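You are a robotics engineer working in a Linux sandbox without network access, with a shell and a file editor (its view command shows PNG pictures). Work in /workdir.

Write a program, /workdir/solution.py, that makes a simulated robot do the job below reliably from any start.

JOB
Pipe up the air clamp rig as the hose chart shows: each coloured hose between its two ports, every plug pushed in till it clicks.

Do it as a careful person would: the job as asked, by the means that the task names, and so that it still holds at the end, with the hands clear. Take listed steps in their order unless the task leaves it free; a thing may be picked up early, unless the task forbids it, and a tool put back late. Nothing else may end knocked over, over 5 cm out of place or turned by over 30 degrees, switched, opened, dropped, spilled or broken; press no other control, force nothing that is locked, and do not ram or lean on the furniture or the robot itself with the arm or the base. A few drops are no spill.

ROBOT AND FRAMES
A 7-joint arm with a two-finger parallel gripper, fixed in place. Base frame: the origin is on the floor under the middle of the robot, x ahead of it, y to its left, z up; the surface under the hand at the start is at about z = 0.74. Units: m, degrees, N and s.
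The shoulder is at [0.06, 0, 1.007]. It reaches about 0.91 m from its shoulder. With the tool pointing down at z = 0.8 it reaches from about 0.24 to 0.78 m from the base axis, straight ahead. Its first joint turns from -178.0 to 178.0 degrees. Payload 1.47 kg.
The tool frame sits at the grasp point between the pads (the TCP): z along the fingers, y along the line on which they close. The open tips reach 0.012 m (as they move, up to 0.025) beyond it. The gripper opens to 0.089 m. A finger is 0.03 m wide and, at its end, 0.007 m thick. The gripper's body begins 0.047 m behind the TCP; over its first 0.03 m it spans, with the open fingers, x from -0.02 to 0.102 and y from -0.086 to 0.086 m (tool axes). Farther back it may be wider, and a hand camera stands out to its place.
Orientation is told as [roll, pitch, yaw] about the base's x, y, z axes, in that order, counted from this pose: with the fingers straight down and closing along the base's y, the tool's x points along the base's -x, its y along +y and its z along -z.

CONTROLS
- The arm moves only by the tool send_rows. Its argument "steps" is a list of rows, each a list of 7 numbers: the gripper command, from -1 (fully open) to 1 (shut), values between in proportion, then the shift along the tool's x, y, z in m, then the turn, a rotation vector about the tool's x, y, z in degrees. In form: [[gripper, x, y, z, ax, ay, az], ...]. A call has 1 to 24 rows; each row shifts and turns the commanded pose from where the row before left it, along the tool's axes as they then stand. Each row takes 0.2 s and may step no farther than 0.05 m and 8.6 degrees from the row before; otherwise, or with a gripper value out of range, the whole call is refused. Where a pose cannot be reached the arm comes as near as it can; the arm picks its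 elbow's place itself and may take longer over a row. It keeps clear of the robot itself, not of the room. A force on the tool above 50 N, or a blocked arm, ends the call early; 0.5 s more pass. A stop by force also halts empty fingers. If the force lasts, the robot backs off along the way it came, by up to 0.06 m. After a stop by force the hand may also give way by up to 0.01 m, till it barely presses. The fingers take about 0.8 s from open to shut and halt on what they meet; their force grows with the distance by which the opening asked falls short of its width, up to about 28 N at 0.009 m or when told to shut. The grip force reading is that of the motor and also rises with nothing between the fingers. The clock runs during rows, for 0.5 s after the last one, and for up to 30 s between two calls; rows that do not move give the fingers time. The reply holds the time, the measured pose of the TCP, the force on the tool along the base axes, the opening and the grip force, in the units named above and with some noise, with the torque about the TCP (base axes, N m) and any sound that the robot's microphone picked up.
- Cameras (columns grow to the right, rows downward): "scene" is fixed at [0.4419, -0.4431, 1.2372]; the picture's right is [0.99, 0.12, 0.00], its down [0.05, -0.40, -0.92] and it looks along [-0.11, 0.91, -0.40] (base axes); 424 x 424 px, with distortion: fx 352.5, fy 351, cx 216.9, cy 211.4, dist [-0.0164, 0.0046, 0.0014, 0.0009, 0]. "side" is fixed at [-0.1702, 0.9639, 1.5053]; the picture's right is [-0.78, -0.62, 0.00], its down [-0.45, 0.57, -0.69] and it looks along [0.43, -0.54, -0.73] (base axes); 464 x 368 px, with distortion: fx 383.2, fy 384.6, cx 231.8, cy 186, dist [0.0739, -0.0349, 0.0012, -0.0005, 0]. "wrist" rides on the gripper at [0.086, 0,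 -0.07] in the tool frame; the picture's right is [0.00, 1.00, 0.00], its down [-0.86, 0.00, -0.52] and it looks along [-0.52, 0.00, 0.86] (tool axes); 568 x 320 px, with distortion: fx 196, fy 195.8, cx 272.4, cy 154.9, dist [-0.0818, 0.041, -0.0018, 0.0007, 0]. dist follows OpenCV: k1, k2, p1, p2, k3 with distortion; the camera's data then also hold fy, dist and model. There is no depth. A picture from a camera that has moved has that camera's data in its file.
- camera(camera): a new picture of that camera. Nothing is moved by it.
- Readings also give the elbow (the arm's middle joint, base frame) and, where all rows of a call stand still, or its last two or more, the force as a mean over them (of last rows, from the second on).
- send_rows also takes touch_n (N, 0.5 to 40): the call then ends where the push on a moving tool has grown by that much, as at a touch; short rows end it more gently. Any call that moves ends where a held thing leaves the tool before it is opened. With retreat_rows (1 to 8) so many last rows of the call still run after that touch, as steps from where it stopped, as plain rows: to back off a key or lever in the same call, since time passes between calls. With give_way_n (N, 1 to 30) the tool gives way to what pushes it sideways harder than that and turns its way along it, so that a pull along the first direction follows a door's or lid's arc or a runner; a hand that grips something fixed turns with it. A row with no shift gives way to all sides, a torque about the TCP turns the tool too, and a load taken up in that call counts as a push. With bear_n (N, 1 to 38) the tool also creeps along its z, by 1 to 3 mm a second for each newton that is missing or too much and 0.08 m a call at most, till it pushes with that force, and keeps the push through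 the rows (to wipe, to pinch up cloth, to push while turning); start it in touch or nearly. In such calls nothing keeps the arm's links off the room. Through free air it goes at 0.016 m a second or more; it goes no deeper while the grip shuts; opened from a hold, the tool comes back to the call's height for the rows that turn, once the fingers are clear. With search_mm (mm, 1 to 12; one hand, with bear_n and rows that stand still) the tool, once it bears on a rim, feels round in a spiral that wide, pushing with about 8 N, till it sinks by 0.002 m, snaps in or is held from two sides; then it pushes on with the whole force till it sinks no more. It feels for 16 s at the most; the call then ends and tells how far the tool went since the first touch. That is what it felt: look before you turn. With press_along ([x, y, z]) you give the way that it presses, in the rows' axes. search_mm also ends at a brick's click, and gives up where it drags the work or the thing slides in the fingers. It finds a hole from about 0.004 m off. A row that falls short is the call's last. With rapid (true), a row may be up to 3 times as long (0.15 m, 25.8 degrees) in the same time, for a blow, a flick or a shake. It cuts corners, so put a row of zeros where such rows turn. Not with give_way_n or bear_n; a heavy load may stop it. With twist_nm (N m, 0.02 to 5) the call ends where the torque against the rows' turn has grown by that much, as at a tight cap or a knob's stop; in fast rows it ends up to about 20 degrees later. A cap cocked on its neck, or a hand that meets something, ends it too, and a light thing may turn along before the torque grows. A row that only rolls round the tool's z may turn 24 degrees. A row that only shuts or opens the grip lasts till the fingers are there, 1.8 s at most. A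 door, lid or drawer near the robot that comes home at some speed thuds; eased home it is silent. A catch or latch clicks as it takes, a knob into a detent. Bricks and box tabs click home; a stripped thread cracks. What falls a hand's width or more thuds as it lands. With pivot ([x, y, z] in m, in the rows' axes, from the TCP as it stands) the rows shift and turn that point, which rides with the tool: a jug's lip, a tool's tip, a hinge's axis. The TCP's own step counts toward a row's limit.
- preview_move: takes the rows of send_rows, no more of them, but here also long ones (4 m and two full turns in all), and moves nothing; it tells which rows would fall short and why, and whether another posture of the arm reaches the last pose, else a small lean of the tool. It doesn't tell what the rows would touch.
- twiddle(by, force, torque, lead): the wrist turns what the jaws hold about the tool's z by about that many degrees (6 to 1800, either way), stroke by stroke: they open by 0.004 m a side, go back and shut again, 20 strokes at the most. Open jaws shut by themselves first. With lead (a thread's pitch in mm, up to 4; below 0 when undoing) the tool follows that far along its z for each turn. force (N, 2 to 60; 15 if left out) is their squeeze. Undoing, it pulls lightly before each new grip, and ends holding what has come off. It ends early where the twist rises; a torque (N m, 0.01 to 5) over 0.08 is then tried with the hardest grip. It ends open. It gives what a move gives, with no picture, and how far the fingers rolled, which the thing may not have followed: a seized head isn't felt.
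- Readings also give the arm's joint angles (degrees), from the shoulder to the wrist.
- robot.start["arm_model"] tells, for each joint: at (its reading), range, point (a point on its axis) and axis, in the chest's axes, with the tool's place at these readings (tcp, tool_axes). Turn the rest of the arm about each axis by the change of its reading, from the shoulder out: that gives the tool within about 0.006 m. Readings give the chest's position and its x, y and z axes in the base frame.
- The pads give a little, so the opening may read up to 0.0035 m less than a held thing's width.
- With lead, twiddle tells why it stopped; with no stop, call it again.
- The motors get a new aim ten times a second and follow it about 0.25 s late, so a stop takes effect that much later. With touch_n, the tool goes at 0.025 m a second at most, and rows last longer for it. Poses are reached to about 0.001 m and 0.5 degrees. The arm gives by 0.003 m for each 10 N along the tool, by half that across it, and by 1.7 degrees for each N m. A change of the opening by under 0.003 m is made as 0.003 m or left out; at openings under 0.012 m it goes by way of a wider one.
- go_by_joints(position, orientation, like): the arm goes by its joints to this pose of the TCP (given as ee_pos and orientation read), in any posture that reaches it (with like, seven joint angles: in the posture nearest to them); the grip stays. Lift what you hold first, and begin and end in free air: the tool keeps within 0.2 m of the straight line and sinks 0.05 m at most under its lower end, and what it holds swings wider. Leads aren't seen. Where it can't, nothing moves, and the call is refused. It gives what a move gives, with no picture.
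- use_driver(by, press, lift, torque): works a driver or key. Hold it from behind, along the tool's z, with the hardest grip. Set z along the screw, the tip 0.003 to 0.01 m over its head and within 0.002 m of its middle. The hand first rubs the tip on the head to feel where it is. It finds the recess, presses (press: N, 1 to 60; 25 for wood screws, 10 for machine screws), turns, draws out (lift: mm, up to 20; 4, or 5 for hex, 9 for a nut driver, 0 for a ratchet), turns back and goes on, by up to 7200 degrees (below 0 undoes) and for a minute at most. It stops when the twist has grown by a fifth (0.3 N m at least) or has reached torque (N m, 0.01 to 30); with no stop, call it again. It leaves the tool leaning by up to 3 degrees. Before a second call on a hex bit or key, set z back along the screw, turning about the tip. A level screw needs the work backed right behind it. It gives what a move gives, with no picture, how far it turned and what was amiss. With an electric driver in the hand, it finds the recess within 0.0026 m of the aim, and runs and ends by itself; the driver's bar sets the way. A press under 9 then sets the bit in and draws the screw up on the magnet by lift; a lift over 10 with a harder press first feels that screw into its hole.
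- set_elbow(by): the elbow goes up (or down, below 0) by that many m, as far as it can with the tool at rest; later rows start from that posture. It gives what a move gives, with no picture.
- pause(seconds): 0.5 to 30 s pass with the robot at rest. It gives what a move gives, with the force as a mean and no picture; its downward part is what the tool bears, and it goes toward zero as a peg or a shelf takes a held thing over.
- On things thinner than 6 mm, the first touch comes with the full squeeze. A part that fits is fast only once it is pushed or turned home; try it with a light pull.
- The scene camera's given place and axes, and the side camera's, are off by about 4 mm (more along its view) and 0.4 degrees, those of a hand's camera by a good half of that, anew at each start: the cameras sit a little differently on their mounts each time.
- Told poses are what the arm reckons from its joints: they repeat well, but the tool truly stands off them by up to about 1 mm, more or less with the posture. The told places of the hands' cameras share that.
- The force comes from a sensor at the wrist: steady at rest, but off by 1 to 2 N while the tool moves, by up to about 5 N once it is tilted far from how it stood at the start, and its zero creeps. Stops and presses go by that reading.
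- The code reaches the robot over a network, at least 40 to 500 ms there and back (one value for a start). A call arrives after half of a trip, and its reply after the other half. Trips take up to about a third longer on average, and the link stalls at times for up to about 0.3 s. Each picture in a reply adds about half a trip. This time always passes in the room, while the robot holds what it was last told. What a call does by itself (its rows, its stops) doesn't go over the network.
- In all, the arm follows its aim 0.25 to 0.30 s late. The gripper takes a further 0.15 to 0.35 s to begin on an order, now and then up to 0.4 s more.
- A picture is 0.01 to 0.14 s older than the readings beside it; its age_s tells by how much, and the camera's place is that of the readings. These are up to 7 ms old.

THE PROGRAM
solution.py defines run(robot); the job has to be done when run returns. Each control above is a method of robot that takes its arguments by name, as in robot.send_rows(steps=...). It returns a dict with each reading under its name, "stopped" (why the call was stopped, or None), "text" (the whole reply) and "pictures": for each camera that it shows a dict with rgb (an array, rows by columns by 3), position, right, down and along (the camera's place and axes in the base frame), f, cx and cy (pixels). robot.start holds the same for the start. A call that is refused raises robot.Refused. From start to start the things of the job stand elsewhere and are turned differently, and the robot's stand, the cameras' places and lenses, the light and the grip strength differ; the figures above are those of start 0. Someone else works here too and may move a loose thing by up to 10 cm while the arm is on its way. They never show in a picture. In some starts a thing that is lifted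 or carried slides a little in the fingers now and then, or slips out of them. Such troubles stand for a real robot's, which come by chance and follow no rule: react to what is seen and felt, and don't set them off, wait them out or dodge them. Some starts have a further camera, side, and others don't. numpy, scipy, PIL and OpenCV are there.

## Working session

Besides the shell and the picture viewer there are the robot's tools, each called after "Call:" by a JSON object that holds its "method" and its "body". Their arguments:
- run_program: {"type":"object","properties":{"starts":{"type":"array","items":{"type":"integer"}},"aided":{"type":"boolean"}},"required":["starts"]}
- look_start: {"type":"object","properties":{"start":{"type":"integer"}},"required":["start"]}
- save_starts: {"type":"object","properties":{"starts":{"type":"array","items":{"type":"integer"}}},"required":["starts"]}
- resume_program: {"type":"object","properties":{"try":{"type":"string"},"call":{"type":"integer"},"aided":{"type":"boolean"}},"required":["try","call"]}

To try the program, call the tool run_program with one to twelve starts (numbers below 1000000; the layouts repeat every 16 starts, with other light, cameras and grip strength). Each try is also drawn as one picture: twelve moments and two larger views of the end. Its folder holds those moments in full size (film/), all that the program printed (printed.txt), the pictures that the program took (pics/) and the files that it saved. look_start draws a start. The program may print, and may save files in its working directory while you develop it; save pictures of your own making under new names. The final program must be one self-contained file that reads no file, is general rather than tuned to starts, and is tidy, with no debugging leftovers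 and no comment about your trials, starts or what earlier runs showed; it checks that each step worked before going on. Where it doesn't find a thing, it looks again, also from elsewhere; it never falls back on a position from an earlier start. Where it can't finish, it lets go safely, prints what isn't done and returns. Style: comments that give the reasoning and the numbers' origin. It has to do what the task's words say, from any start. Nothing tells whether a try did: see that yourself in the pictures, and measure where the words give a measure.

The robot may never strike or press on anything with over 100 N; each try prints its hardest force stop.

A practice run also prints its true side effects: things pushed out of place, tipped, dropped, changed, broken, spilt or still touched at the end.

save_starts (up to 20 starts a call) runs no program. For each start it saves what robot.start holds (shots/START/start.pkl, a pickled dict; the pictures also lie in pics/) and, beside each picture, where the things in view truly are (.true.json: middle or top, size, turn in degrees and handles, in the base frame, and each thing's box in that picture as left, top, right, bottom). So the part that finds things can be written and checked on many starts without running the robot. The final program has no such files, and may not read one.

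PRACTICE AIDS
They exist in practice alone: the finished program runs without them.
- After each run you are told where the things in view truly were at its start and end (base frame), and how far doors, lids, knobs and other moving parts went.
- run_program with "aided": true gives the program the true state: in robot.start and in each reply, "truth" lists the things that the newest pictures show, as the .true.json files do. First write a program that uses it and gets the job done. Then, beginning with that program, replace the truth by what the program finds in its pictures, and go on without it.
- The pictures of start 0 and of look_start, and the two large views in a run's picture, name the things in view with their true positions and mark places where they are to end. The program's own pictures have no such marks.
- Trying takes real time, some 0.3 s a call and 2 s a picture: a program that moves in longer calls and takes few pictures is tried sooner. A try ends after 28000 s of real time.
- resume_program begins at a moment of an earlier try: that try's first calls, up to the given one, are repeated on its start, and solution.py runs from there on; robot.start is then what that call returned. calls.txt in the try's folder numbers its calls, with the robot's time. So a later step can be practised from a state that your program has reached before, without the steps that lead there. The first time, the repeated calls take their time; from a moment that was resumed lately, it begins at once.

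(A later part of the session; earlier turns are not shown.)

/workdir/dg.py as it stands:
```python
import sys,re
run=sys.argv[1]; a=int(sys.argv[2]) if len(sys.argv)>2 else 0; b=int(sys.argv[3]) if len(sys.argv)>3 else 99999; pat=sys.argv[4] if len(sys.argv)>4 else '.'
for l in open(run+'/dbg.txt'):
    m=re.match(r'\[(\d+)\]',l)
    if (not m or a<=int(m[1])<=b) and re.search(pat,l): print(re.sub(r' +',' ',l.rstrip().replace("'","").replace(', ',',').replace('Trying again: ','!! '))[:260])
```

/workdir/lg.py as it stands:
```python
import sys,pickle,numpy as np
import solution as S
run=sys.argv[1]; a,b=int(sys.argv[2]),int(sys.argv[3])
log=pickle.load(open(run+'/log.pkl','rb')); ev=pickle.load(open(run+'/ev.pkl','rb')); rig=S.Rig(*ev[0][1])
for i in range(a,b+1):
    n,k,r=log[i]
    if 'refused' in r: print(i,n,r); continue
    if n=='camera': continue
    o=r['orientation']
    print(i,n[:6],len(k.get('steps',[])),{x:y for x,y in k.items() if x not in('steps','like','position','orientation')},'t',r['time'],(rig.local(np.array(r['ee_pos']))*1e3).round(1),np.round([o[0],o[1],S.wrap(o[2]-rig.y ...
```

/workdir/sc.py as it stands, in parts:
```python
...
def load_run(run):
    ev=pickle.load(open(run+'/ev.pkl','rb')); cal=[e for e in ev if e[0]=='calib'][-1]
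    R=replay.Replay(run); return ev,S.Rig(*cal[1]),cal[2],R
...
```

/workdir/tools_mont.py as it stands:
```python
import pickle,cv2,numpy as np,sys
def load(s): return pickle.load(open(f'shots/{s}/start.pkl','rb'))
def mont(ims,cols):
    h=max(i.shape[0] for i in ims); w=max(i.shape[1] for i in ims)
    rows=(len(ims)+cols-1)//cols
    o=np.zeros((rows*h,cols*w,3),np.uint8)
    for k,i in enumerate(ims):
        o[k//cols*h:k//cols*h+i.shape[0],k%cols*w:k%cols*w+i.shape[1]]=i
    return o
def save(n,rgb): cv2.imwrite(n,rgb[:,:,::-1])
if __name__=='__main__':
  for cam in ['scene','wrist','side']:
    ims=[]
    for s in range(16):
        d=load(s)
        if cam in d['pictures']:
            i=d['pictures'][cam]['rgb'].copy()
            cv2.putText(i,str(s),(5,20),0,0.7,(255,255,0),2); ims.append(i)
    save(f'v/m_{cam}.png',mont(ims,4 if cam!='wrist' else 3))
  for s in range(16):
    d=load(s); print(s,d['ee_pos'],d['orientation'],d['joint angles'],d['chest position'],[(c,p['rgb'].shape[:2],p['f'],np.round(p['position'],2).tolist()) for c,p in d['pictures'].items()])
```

View /workdir/v/a.png

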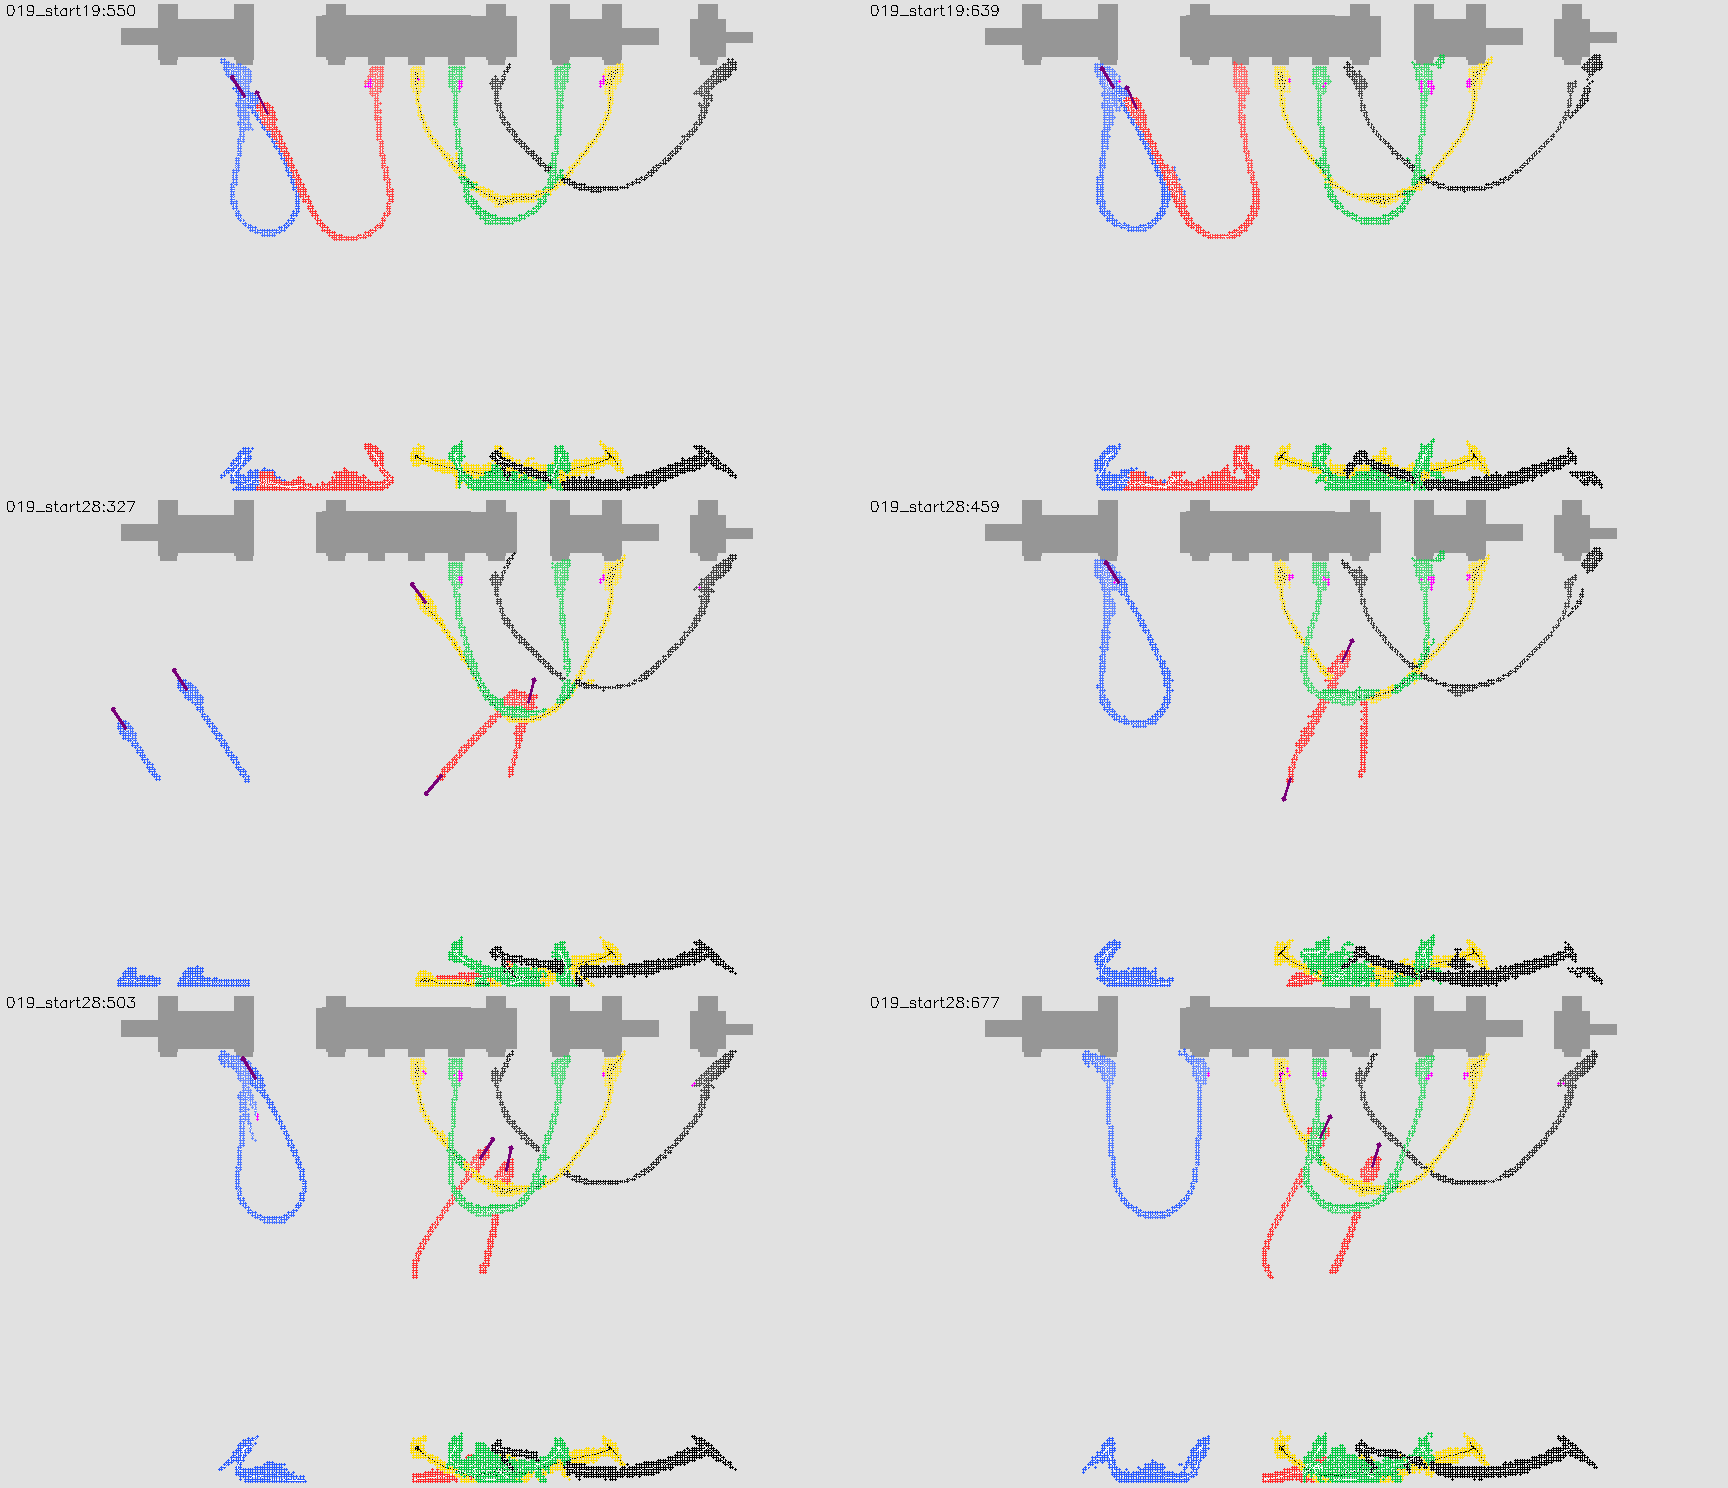

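```bash
cd /workdir && python dg.py runs/019_start24 107 262 'close|take|hold|bore|poke|!!' | cut -c1-170; echo; python dg.py runs/019_start29 458 573 'close|take|hold|bore|poke|!!' | cut -c1-170; echo;  python dg.py runs/019_start23 370 640 'PIPE|DRAW|close|take|hold|bore|poke|press|!!|>>' | cut -c1-190
```

```text
[115] close black [381,-76,8] y10 r-2 moved [-0.1 -0.3 0.1] ERR [-1. -1.3 0.3] 0 -2
[115] take [382,-81,26] y10 ro0 p0 gap27 bite6.2 in0
[119] taken gap 0.0147 [-0.6 -0.4 0.2] j5 15.1
[127] hold True [-5.6 0.1 18.9] rise 8.6 len 11.9 TRUE [-5.6 0.2 18.1] 0
[127] bore [-0.3 -0. 0.1]
[131] poke tip [-35.7 0.1 14.1] pitch 6.0 0.1@12(-2,3) 0.4@17(-3,4)
[138] poke tip [-36.9 0. 15.4] pitch 6.0 1.1@8(-1,3) 1.4@14(-2,4) 1.3@17(-1,2)
[145] poke tip [-37.1 -0.1 16. ] pitch 6.0 1.4@7(-1,1) 1.6@11(-1,2) 1.8@19(-2,4)
[152] poke tip [-37.1 -0.2 16.4] pitch 6.0 1.4@9(-2,3) 1.7@13(-1,1) 1.7@18(-1,2)
[159] poke tip [-36.9 -0.3 14. ] pitch 6.0 1.3@9(-1,2) 1.4@14(-2,3) 1.6@18(-1,2)
[166] poke tip [-37.3 -0.3 16.5] pitch 6.0 1.7@8(-1,2) 1.9@12(-1,2) 2.2@18(-2,3)
[173] poke tip [-37. -0.6 15.4] pitch 6.0 1.3@10(-2,3) 1.4@14(-2,3) 1.6@19(-0,2)
[180] poke tip [-37.1 -0.6 15.5] pitch 6.0 1.3@8(-1,3) 1.4@12(-1,2) 1.7@18(-1,3)
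[182] >> !! the plug doesnt find the bore.
[218] close green [28,-132,7] y49 r1 moved [ 0.3 -0.6 0.4] ERR [-1. -0.7 0.1] 0 1
[218] take [32,-135,26] y49 ro0 p-0 gap27 bite5.8 in0
[222] taken gap 0.0147 [-0.4 0. -0.5] j5 3.0
[230] hold True [-4.3 0.2 18.3] rise 0.3 len 8.9 TRUE [-3.7 0.3 17.7] 0
[230] bore [ 0.2 -0. 0.1]
[246] poke tip [-34.8 0.2 18.1] pitch 0.3 2.2@4(0,2) 3.2@8(1,3) 4.1@12(1,1) 6.9@10(0,-0) 7.8@15(1,1) 8.3@21(0,1) 8.5@25(1,-0) 9.0@31(0,1) 9.2@35(-0,0) 9.7@37(-0,1) 10.3@3
[262] poke tip [-34.8 0.2 18.1] pitch 0.3 9.1@-5(-1,-2) 9.1@2(-0,3) 9.3@12(1,7) 9.5@15(0,4) 9.7@20(1,2) 9.9@23(1,0) 10.4@29(1,1) 10.8@34(0,-0) 11.0@36(-0,-1) 11.7@38(-0,0

[465] close blue [-416,-94,7] y-34 r3 moved [-0.5 0.1 -0.1] ERR [-0.8 0.7 0.3] -1 3
[465] take [-416,-100,29] y-34 ro8 p-0 gap27 bite2.7 in0
[469] taken gap 0.0156 [-0.2 -0.1 -0.4] j5 -0.7
[477] hold True [-4.3 0.2 21.5] rise 4.1 len 10.9 TRUE [-4.6 -0.7 20.9] 1
[477] bore [-0. 0. -0.]
[493] poke tip [-34.7 0.2 19.3] pitch 4.1 0.9@12(4,5) 4.8@7(-0,1) 7.3@8(-1,-0) 7.7@11(-1,1) 7.8@18(1,1) 8.1@23(1,1) 8.4@28(0,-0) 8.7@32(-1,0) 9.2@35(-1,-1) 11.3@37(-1,-2)
[511] poke tip [-34.8 0.2 19.4] pitch 4.1 3.0@-0(-0,0) 6.0@0(-0,0) 9.0@-0(0,0) 11.6@0(0,0) 14.3@3(1,0) 14.3@9(2,2) 14.5@15(3,3) 14.7@18(1,1) 14.8@23(0,2) 15.0@29(0,1) 15.
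[521] poke tip [-35. 0.1 19.9] pitch 4.1 4.9@-0(0,0) 7.4@-0(0,-0) 10.7@-0(0,-0) 13.4@-0(0,-0) 17.0@0(0,-0) 19.9@0(0,0)
[531] poke tip [-34.9 -0.2 19.1] pitch 4.1 5.2@-0(0,-0) 8.7@0(0,0) 10.9@0(0,0) 13.6@0(0,0) 16.7@0(0,-0) 19.8@0(0,-0)
[541] poke tip [-35. -0.4 18.7] pitch 4.1 4.7@0(0,0) 7.7@-0(-0,0) 10.5@-0(0,0) 14.0@0(0,0) 16.8@0(0,0) 20.1@0(0,-0)
[551] poke tip [-34.8 -0.4 18.7] pitch 4.1 5.1@0(0,-0) 7.9@0(0,-0) 11.0@0(0,0) 13.7@0(0,-0) 16.7@0(-0,-0) 19.9@1(1,0)
[561] poke tip [-35. -0.1 18.3] pitch 4.1 5.0@0(0,-0) 8.2@0(0,0) 11.0@0(0,0) 14.2@0(0,0) 17.1@0(0,0) 20.1@1(0,0)
[571] poke tip [-35. -0.2 18.3] pitch 4.1 4.9@0(0,0) 8.0@0(0,-0) 11.2@0(0,-0) 14.1@0(0,0) 16.8@0(0,-0) 19.6@0(0,-0)
[573] >> !! the plug doesnt find the bore.

[389] poke tip [-34.7 0. 18.3] pitch -1.8 2.8@0(0,-0) 6.7@0(0,-0) 8.3@2(-0,-0) 10.2@5(-0,0) 12.0@8(-1,-0) 13.5@10(-0,-0) 15.0@13(0,0) 16.2@17(0,0) 16.5@22(-1,0) 16.8@27(-0,-1) 17.2@34(-1,1) 
[410] poke tip [-34.7 0. 18.2] pitch -1.8 3.2@0(0,0) 6.0@0(0,0) 8.5@1(-0,1) 10.1@4(0,1) 11.5@6(0,1) 13.2@9(1,0) 14.7@12(0,0) 16.2@16(1,1) 16.5@20(0,0) 16.7@26(-0,-0) 17.0@31(0,-0) 17.2@38(-0
[431] poke tip [-34.7 0. 18.3] pitch -1.8 3.0@0(0,-0) 5.7@0(0,-0) 8.8@1(0,-0) 10.4@4(-0,0) 11.9@7(-0,1) 13.5@9(0,-0) 14.8@12(0,-0) 16.0@16(1,0) 16.3@21(1,1) 16.6@26(-0,-0) 17.0@32(0,0) 17.2@
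[452] poke tip [-34.7 0. 18.3] pitch -1.8 3.1@0(-0,-0) 6.2@0(0,0) 9.3@1(-0,0) 10.5@4(-0,1) 12.0@7(0,1) 13.4@9(1,0) 14.7@12(0,-1) 16.4@16(1,0) 16.6@20(0,0) 16.9@26(1,0) 17.1@31(0,-1) 17.4@37(
[473] poke tip [-34.7 0. 18.3] pitch -1.8 2.2@0(0,0) 6.0@0(0,0) 8.9@0(0,0) 10.4@4(-0,1) 11.7@6(1,1) 13.8@10(1,1) 14.9@12(1,0) 16.1@16(1,0) 16.4@20(0,0) 16.6@28(1,2) 16.9@33(0,1) 17.1@36(0,0)
[475] >> !! the plug doesnt find the bore.
[507] >> The black plug is not in VALVE P.
[507] PIPE black [304,-49,8] y-117 r1 -> VALVE P [0.8,-1.0,0.0]
[514] close black [303,-49,8] y-117 r-3 moved [-1.3 0.4 0.3] ERR [-2. 0.2 0.6] 9 -8
[514] take [298,-49,30] y-117 ro8 p0 gap39 bite3.5 in0
[518] taken gap 0.0155 [-0.2 -0.1 0.2] j5 15.9
[527] hold True [-6. 0.1 20.5] rise 5.6 len 10.9 TRUE [-5.7 0.7 20.5] 4
[527] bore [-0.3 -0. 0.1]
[541] poke tip [-36.3 0.1 17.6] pitch 5.6 3.3@4(1,1) 4.4@9(-0,3) 7.7@8(1,0) 8.4@14(-0,3) 8.6@19(0,2) 9.0@25(-1,1) 9.2@29(-0,-1) 10.3@33(0,-1) 12.9@35(-0,-2) 14.9@37(0,-3) 17.1@37(1,-4) 22.4@
[544] poke tip [-36.3 0.1 17.6] pitch 5.6 21.7@1(1,-2)
[544] >> !! no click at VALVE P.
[574] >> !! something is in the way at VALVE P.
[598] PIPE yellow [21,-147,6] y-33 r1 -> EJECTOR 4 [1.9,0.0,-15.0]
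[608] close yellow [19,-148,7] y-33 r2 moved [-1.5 -1.2 1.4] ERR [-0.9 -0.7 0.7] 0 2
[608] take [17,-152,26] y-33 ro0 p-0 gap27 bite5.5 in0
[612] taken gap 0.0148 [-0.7 0.2 0.7] j5 -5.7
[620] hold True [-5.7 0.3 19.2] rise 4.4 len 10.9 TRUE [-5. 0.4 18.2] 4
[620] bore [-0.2 -0. -0. ]
[633] poke tip [-36.1 0.4 17. ] pitch 4.4 2.8@4(1,-0) 4.3@8(-1,0) 7.2@8(0,0) 8.1@12(-0,1) 8.8@16(0,1) 9.5@21(-0,2) 9.9@23(0,-0) 10.4@30(-0,1) 10.7@35(-1,1) 11.5@38(0,-0) 15.8@34(1,-4) snap
[633] >> The yellow hose has clicked into EJECTOR 4.
```

```bash
cd /workdir && grep -E '^\[(3[3-8][0-9]|54[0-9]|57[0-9])\]' runs/019_start23/dbg.txt | grep -v options | cut -c1-420; grep -E '^\[(493|511)\]' runs/019_start29/dbg.txt | cut -c1-420;  grep -E '^\[(246|262|29[0-9]|30[0-9])\]' runs/019_start24/dbg.txt | cut -c1-420; python dg.py runs/019_start23 540 2000 'SURVEY|DRAW|PIPE|!!|>>|press' | sed 's/t=[0-9]* mem=[0-9]* cpu=[0-9]*//; s/MISSING \[\]//' | cut -c1-190
```

```text
[333]   poke tip [-34.7  -0.   18.2] pitch -1.8 4.5@1(-2,1) 6.3@3(-1,1) 8.6@5(-1,1) 10.5@7(-1,1) 12.3@9(-0,1) 15.3@11(-1,2) 16.2@13(-2,1) 17.6@16(-1,1) 18.8@20(-2,1) 19.9@23(-2,0) 
[347]   poke tip [-34.7  -0.   18.2] pitch -1.8 4.9@1(-0,-0) 6.8@3(-1,0) 9.4@5(-1,1) 11.0@7(-1,1) 12.4@10(-0,1) 13.6@13(1,0) 17.0@14(-2,2) 18.0@16(-2,1) 19.0@20(-1,1) 20.0@24(-1,-0) 
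[368]   poke tip [-34.7  -0.   18.2] pitch -1.8 3.2@1(-0,0) 5.8@2(-1,0) 8.3@5(-1,1) 9.7@7(-1,1) 11.2@10(-1,2) 12.8@13(-0,1) 14.4@15(0,0) 16.0@18(1,-1) 16.4@23(0,0) 16.5@28(0,1) 16.9@35(0,1) 17.2@38(0,1) 17.2@39(-0,1) 17.3@40(-1,2) 17.4@38(-0,0) 17.4@38(-0,0) 
[389]   poke tip [-34.7   0.   18.3] pitch -1.8 2.8@0(0,-0) 6.7@0(0,-0) 8.3@2(-0,-0) 10.2@5(-0,0) 12.0@8(-1,-0) 13.5@10(-0,-0) 15.0@13(0,0) 16.2@17(0,0) 16.5@22(-1,0) 16.8@27(-0,-1) 17.2@34(-1,1) 17.4@39(-1,0) 17.5@40(-0,2) 17.5@39(-1,0) 17.7@40(-1,1) 17.7@40(-1,2) 
[541]   poke tip [-36.3   0.1  17.6] pitch 5.6 3.3@4(1,1) 4.4@9(-0,3) 7.7@8(1,0) 8.4@14(-0,3) 8.6@19(0,2) 9.0@25(-1,1) 9.2@29(-0,-1) 10.3@33(0,-1) 12.9@35(-0,-2) 14.9@37(0,-3) 17.1@37(1,-4) 22.4@34(1,-4) 
[544]   poke tip [-36.3   0.1  17.6] pitch 5.6 21.7@1(1,-2) 
[544] >> Trying again: no click at VALVE P.
[574] >> Trying again: something is in the way at VALVE P.
[493]   poke tip [-34.7   0.2  19.3] pitch 4.1 0.9@12(4,5) 4.8@7(-0,1) 7.3@8(-1,-0) 7.7@11(-1,1) 7.8@18(1,1) 8.1@23(1,1) 8.4@28(0,-0) 8.7@32(-1,0) 9.2@35(-1,-1) 11.3@37(-1,-2) 14.2@37(-2,-4) 17.1@37(-2,-4) 20.2@36(-4,-5) 23.3@44(-0,-2) 
[511]   poke tip [-34.8   0.2  19.4] pitch 4.1 3.0@-0(-0,0) 6.0@0(-0,0) 9.0@-0(0,0) 11.6@0(0,0) 14.3@3(1,0) 14.3@9(2,2) 14.5@15(3,3) 14.7@18(1,1) 14.8@23(0,2) 15.0@29(0,1) 15.3@35(1,1) 17.8@35(-2,-1) 18.1@38(-2,-2) 20.8@38(-3,-2) 
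[246]   poke tip [-34.8   0.2  18.1] pitch 0.3 2.2@4(0,2) 3.2@8(1,3) 4.1@12(1,1) 6.9@10(0,-0) 7.8@15(1,1) 8.3@21(0,1) 8.5@25(1,-0) 9.0@31(0,1) 9.2@35(-0,0) 9.7@37(-0,1) 10.3@37(-0,1) 10.6@36(-0,0) 11.0@36(-1,-0) 
[262]   poke tip [-34.8   0.2  18.1] pitch 0.3 9.1@-5(-1,-2) 9.1@2(-0,3) 9.3@12(1,7) 9.5@15(0,4) 9.7@20(1,2) 9.9@23(1,0) 10.4@29(1,1) 10.8@34(0,-0) 11.0@36(-0,-1) 11.7@38(-0,0) 12.2@39(-0,1) 12.4@38(-1,-1) 12.9@38(-1,-0) 
[262] >> Trying again: no click at VALVE D.
[306]   press [(-59.6, '-0(-0,-0)'), (-56.9, '-0(0,-0)'), (-53.5, '-0(0,-0)'), (-51.7, '2(0,0)'), (-51.4, '9(0,1)'), (-51.3, '14(1,2)'), (-51.1, '19(0,2)'), (-51.1, '25(1,1)'), (-50.4, '29(2,1)'), (-46.6, '26(0,-1)')] snap
[306] >> The green hose has clicked into VALVE D.
[544] >> !! no click at VALVE P.
[569] SURVEY  blue [-93,-132,7] y-33 r-3 | red [-192,-68,6] y-26 r1 | red [-273,-25,7] y-28 r2 | yellow [-58,-97,5] y-31 r-2 | yellow [20,-147,6] y-33 r0 
[574] >> !! something is in the way at VALVE P.
[598] SURVEY  blue [-93,-132,6] y-33 r-2 | red [-192,-68,7] y-26 r1 | red [-273,-26,7] y-27 r1 | yellow [-57,-97,6] y-33 r2 | yellow [21,-147,6] y-33 r1 
[598] PIPE yellow [21,-147,6] y-33 r1 -> EJECTOR 4 [1.9,0.0,-15.0]
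[633] >> The yellow hose has clicked into EJECTOR 4.
[660] SURVEY  blue [-92,-127,7] y-43 r-0 | red [-273,-26,7] y-27 r0 | red [-191,-68,7] y-27 r0 | yellow [19,-133,6] y49 r-1 
[660] PIPE yellow [19,-133,6] y49 r-1 -> VALVE C [1.5,-1.0,15.0]
[691] >> The yellow hose has clicked into VALVE C.
[716] SURVEY  blue [-92,-127,7] y-42 r-2 | red [-192,-68,6] y-26 r1 | red [-273,-26,7] y-28 r2 
[716] PIPE blue [-92,-127,7] y-42 r-2 -> VALVE A [0.5,0.0,0.0]
[753] >> The blue hose has clicked into VALVE A.
[778] SURVEY  red [-273,-26,7] y-28 r1 | red [-191,-68,7] y-27 r0 
[778] PIPE red [-273,-26,7] y-28 r1 -> CLAMP 1 [1.0,0.0,15.0]
[809] >> The red hose has clicked into CLAMP 1.
[835] SURVEY  red [-192,-70,7] y-17 r-0 
[835] PIPE red [-192,-70,7] y-17 r-0 -> VALVE B [0.0,0.0,0.0]
[865] >> The red hose has clicked into VALVE B.
[888] SURVEY  
[906] press [(-61.4,3(-0,0)),(-59.3,4(-0,1)),(-55.4,3(-0,1)),(-53.3,4(0,1)),(-52.7,9(1,2)),(-52.2,14(0,1)),(-51.9,18(0,2)),(-51.2,23(-0,1)),(-50.8,27(-0,1)),(-50.0,31(0,0)),(-49.8,36(0,-0)),
[906] >> The black hose has clicked into VALVE P.
[930] SURVEY  
[930] >> All hoses are piped up as the chart shows.
```

```bash
cd /workdir && grep -E '^\[(2[0-9][0-9]|3[0-2][0-9]|906)\]' runs/019_start23/dbg.txt | grep -v options | cut -c1-420 | tail -14;  python lg.py runs/019_start23 566 576 | cut -c1-200; python sc.py 019_start23:290 019_start23:507 019_start23:569 019_start23:930
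```

```text
[255]   taken gap 0.0153 [0.6 0.1 0.4] j5 54.0
[263]   hold True [-4.2  0.1 21.2] rise -0.9 len 9.4 TRUE [-4.6  0.2 22.1] 0
[263]   bore [-0.5  0.   0.1]
[273]   poke tip [-34.7   0.1  21.7] pitch -0.9 2.9@3(1,0) 4.0@8(-1,2) 6.5@6(1,-0) 7.9@12(-0,1) 8.5@15(0,1) 9.5@19(-1,2) 10.0@22(1,0) 13.9@18(3,-3) snap
[273] >> The black hose has clicked into REGULATOR OUT.
[299] SURVEY t=503 mem=819 cpu=40 blue [-93, -132, 7] y-33 r-1 | red [-192, -68, 7] y-27 r1 | red [-273, -26, 7] y-28 r2 | yellow [20, -147, 6] y-33 r2 | yellow [-57, -97, 5] y-34 r4 | black [121, -148, 9] y-119 r-9 MISSING []
[299] PIPE black [121, -148, 9] y-119 r-9 -> VALVE P [0.3, -1.0, 0.0]
[308]   close black [121, -147, 10] y-119 r-4 moved [-0.   0.1  0.7] ERR [ 4.2 -2.2  0.5] 177 2
[308]   take [117, -145, 26] y-119 ro0 p0 gap27 bite8.6 in0
[312]   taken gap 0.0155 [ 0.3  0.4 -0.2] j5 -7.2
[321]   hold False [-4.4  0.  16.6] rise -1.8 len None TRUE [ 1.   0.3 17.2] -6
[321]   bore [-0.3 -0.   0.2]
[906]   press [(-61.4, '3(-0,0)'), (-59.3, '4(-0,1)'), (-55.4, '3(-0,1)'), (-53.3, '4(0,1)'), (-52.7, '9(1,2)'), (-52.2, '14(0,1)'), (-51.9, '18(0,2)'), (-51.2, '23(-0,1)'), (-50.8, '27(-0,1)'), (-50.0, '31(0,0)'), (-49.8, '36(0,-0)'), (-46.4, '34(0,-3)')] snap
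[906] >> The black hose has clicked into VALVE P.
567 go_by_ 0 {} t 960.0 [359.8 -50.3 150.1] [0.1 0.  0. ] F [ 0.4 -1.2  0.1] gap 0.0244 0.0 J [32, 40, -18, 75, 12, 68, 148]  
568 send_r 5 {} t 961.9 [219.  -49.5 150. ] [ 0.  -0.1  0. ] F [ 0.1 -1.1  0.4] gap 0.0244 0.0 J [46, 30, -17, 91, 10, 61, 161]  
570 go_by_ 0 {} t 970.0 [218.7 -49.  149.9] [-0.1  0.  -0.1] F [ 0.3 -1.4  0.2] gap 0.0244 0.0 J [39, 29, -9, 91, 5, 61, 164]  
571 send_r 5 {} t 971.9 [ 99.8 -93.8 150.3] [ 0.  -0.2  6.2] F [ 0.1 -1.3  0.2] gap 0.0244 0.0 J [48, 18, -6, 108, 2, 55, 170]  
572 send_r 1 {} t 973.5 [100.2 -93.7 150.3] [ 0.1 -0.2  6.2] F [ 0.3 -1.2  0.2] gap 0.0304 0.0 J [48, 18, -6, 108, 2, 55, 170]  
573 send_r 3 {} t 975.0 [100.1 -62.8 116.3] [0.  0.2 0.2] F [ 0.2 -1.5  0.2] gap 0.0304 0.1 J [49, 26, -6, 101, 3, 53, 176]  
574 send_r 3 {'touch_n': 5} t 977.7 [101.9 -61.9  84.2] [-0.2 -0.1 -0.4] F [ 1.3 -1.5  3.5] gap 0.0308 1.3 J [49, 29, -6, 103, 4, 49, 176] stopped in row 2: the force on the tool changed by 
575 send_r 1 {} t 979.2 [101.9 -62.6  85.1] [-0.2 -0.4 -0.3] F [ 1.8 -1.5  3.6] gap 0.0239 1.5 J [49, 28, -6, 103, 4, 48, 176]  
576 send_r 4 {} t 981.0 [100.1 -63.1 133.5] [ 0.  -0.1 -0.2] F [ 0.3 -1.1  0. ] gap 0.0237 0.0 J [51, 24, -10, 101, 5, 55, 175]  
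```

View /workdir/v/a.png

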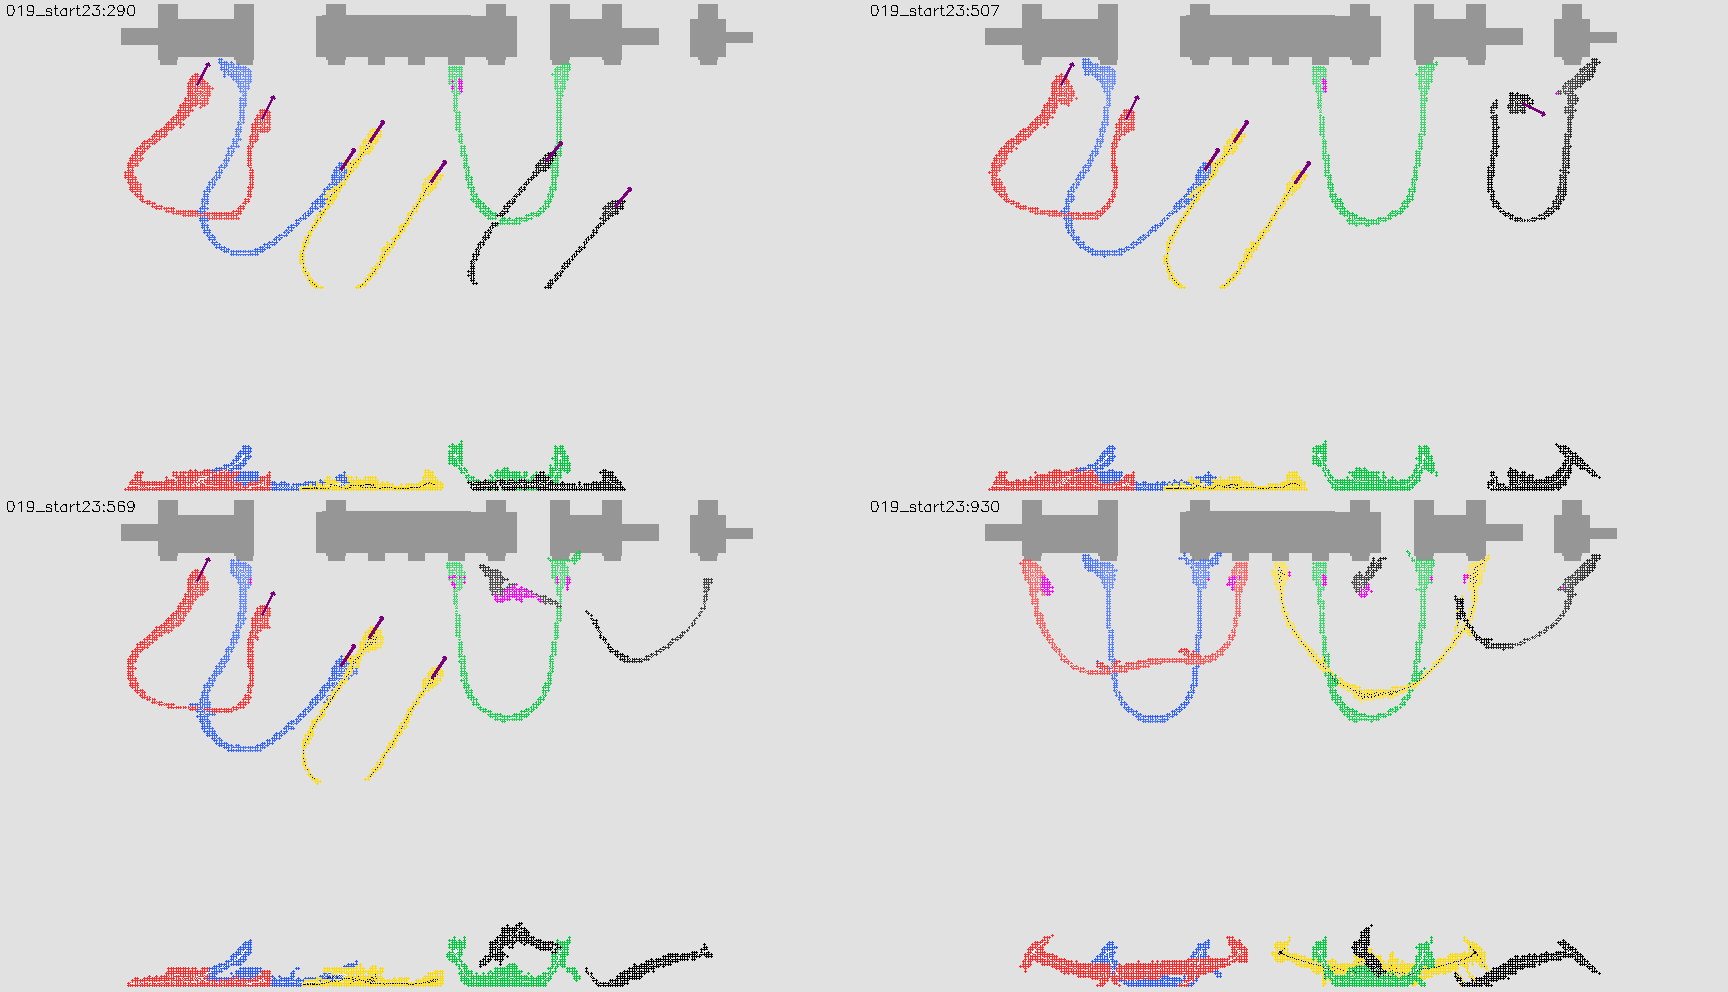

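```bash
cd /workdir && grep -h 'hold ' runs/01[0-9]*/dbg.txt | awk '{print $3}' | sort | uniq -c; grep 'hold False' runs/01[0-9]*/dbg.txt | cut -c1-150; grep -h 'close ' runs/01[0-9]*/dbg.txt | awk '{print $(NF-1)}' | sort -n | uniq -c | tr '\n' ';'; cat tools_mont.py; cat replay.py; ls runs/019_start23/pics | head -5; python lg.py runs/019_start23 300 322 | cut -c1-90
```

```text
      3 False
      1 Not
    140 True
runs/012_start1/dbg.txt:[236]   hold False [-3.5  0.  22.2] rise -8.8 len None TRUE [-5.   0.2 20.5] -10
runs/012_start1/dbg.txt:[481]   hold False [-10.4   0.   22.9] rise -7.3 len None TRUE [-11.6   0.3  21.6] -10
runs/019_start23/dbg.txt:[321]   hold False [-4.4  0.  16.6] rise -1.8 len None TRUE [ 1.   0.3 17.2] -6
     30 -1;    107 0;     29 1;      1 3;      1 9;      1 177;import pickle,cv2,numpy as np,sys
def load(s): return pickle.load(open(f'shots/{s}/start.pkl','rb'))
def mont(ims,cols):
    h=max(i.shape[0] for i in ims); w=max(i.shape[1] for i in ims)
    rows=(len(ims)+cols-1)//cols
    o=np.zeros((rows*h,cols*w,3),np.uint8)
    for k,i in enumerate(ims):
        o[k//cols*h:k//cols*h+i.shape[0],k%cols*w:k%cols*w+i.shape[1]]=i
    return o
def save(n,rgb): cv2.imwrite(n,rgb[:,:,::-1])
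if __name__=='__main__':
  for cam in ['scene','wrist','side']:
    ims=[]
    for s in range(16):
        d=load(s)
        if cam in d['pictures']:
            i=d['pictures'][cam]['rgb'].copy()
            cv2.putText(i,str(s),(5,20),0,0.7,(255,255,0),2); ims.append(i)
    save(f'v/m_{cam}.png',mont(ims,4 if cam!='wrist' else 3))
  for s in range(16):
    d=load(s); print(s,d['ee_pos'],d['orientation'],d['joint angles'],d['chest position'],[(c,p['rgb'].shape[:2],p['f'],np.round(p['position'],2).tolist()) for c,p in d['pictures'].items()])
import pickle,glob,cv2,numpy as np,json
def read_log(run):
    log=pickle.load(open(f'{run}/log.pkl','rb'))
    fs=sorted(glob.glob(f'{run}/pics/*.png'),key=lambda f:int(f.split('/')[-1].split('_')[0]))
    later=[f for f in fs if not f.split('/')[-1].startswith('000_')]
    rd=lambda f:np.ascontiguousarray(cv2.imread(f)[:,:,::-1])
    for name,k,r in log:
        for c,p in r.get('pictures',{}).items():
            if name=='start':
                g=[f for f in fs if f.endswith(f'000_{c}.png')]
                if g: p['rgb']=rd(g[0])
            else:
                f=later.pop(0); assert c in f,(f,c); p['rgb']=rd(f); p['file']=f
    return log
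class Diverged(BaseException): pass
class Replay:
    class Refused(Exception): pass
    def __init__(s,run,tol=2e-3):
        s.log=read_log(run); s.start=s.log[0][2]; s.i=0; s.tol=tol
    def __getattr__(s,name):
        def call(**k):
            s.i+=1
            if s.i>=len(s.log): raise Diverged('end of log')
            n,kk,r=s.log[s.i]
            if n!=name: raise Diverged(f'call {s.i}: {name} vs {n}')
            if 'refused' in r: raise s.Refused(r['refused'])
            return r
        return call
def views(S,run,mount=None):
    """all wrist views of a try as (call index, View)"""
    R=Replay(run); arm=S.Arm(R); out=[]
    for i,(n,k,r) in enumerate(R.log[1:],1):
        if 'ee_pos' in r: arm.take(r)
        if 'wrist' in r.get('pictures',{}): out.append((i,S.View(r['pictures']['wrist'],arm,np.zeros(6) if mount is None else mount)))
    return out
def calib(run):
    l=[x for x in open(f'{run}/printed.txt') if x.startswith('fine')][0]
    v=[float(x) for x in l[4:].replace('[',' ').replace(']',' ').split()]
    return v[:4],np.array(v[4:10])/1e3
000_scene.json
000_scene.png
000_side.json
000_side.png
000_wrist.json
300 send_r 7 {} t 511.6 [ 115.9 -120.5  199.8] [-0.4  0.1  4.3] F [-0.1 -0.7 -0.3] gap 0.0
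301 go_by_ 0 {} t 517.3 [ 115.8 -120.7  199.6] [ 1.000e-01  0.000e+00 -1.185e+02] F [-0.4 
302 send_r 3 {} t 518.8 [  89.8 -131.4  149.7] [-1.000e-01  0.000e+00 -1.186e+02] F [-0.1 
303 send_r 3 {} t 520.4 [ 118.4 -100.2  109.3] [-1.000e-01  0.000e+00 -1.186e+02] F [-0.2 
305 send_r 4 {} t 522.6 [  79.3 -170.6  109.6] [   0.     0.  -118.6] F [-0.3 -0.6 -0.1] g
307 send_r 3 {} t 524.7 [ 117.1 -145.5   93.6] [-1.00e-01  0.00e+00 -1.19e+02] F [-0.4 -0.
309 send_r 1 {} t 527.3 [ 116.9 -145.6   93.7] [   0.    0. -119.] F [-0.4 -0.6  0.1] gap 
310 send_r 2 {} t 528.6 [ 116.1 -144.9   93.6] [   0.    0. -119.] F [-0.6 -0.7  0. ] gap 
311 send_r 3 {'touch_n': 5} t 532.5 [ 116.9 -144.9   25.6] [-1.000e-01  0.000e+00 -1.185e+
312 send_r 1 {} t 534.2 [ 116.9 -144.9   25.9] [-1.000e-01  0.000e+00 -1.185e+02] F [-0.3 
313 send_r 3 {'touch_n': 5} t 537.0 [ 117.  -144.8   68.5] [-1.000e-01  0.000e+00 -1.185e+
314 send_r 24 {'touch_n': 5} t 542.8 [ 104.5 -114.3   68.1] [-0.1 -1.4 54.3] F [ 0.9 -0.4 
315 send_r 8 {'touch_n': 5} t 545.4 [ 101.  -105.5   67.4] [-0.1 -2.2 -0.3] F [ 0.4 -0.4 -
316 send_r 2 {'touch_n': 5} t 546.7 [  99.5 -105.    68.5] [ 0.1 -1.5 -0.2] F [ 0.7 -0.6 -
318 send_r 2 {'touch_n': 5} t 549.5 [ 99.8 -79.   62.1] [-0.2 -2.2  0.4] F [ 0.5 -0.8 -0.3
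320 send_r 2 {'touch_n': 5} t 552.0 [ 99.8 -59.2  61.7] [ 0.1 -1.9 -0.1] F [ 0.6 -0.8 -0.4
322 send_r 2 {'touch_n': 5} t 554.4 [ 99.9 -40.5  62.9] [ 0.1 -1.6  0. ] F [-0.1 -2.5 -0.3
```

```bash
cd /workdir && cat > t20.py <<'E'
import sys,numpy as np,cv2,solution as S,replay
from tools_mont import *
from sc import load_run
ims=[]
for a in sys.argv[1:]:
    run,call=a.split(':'); ev,rig,mount,R=load_run('runs/'+run)
    p=R.log[int(call)][2]['pictures']['wrist']['rgb']
    i=cv2.resize(p[40:290,150:400],None,fx=2,fy=2,interpolation=cv2.INTER_CUBIC); cv2.putText(i,a,(5,15),0,0.5,(255,255,0),1); ims.append(i)
save('v/a.png',mont(ims,3))
E
python t20.py 019_start23:304 019_start23:306 019_start23:308 019_start23:321 012_start1:236 012_start1:481 019_start24:123 019_start24:125 019_start24:127
```

```text
(no output)
```

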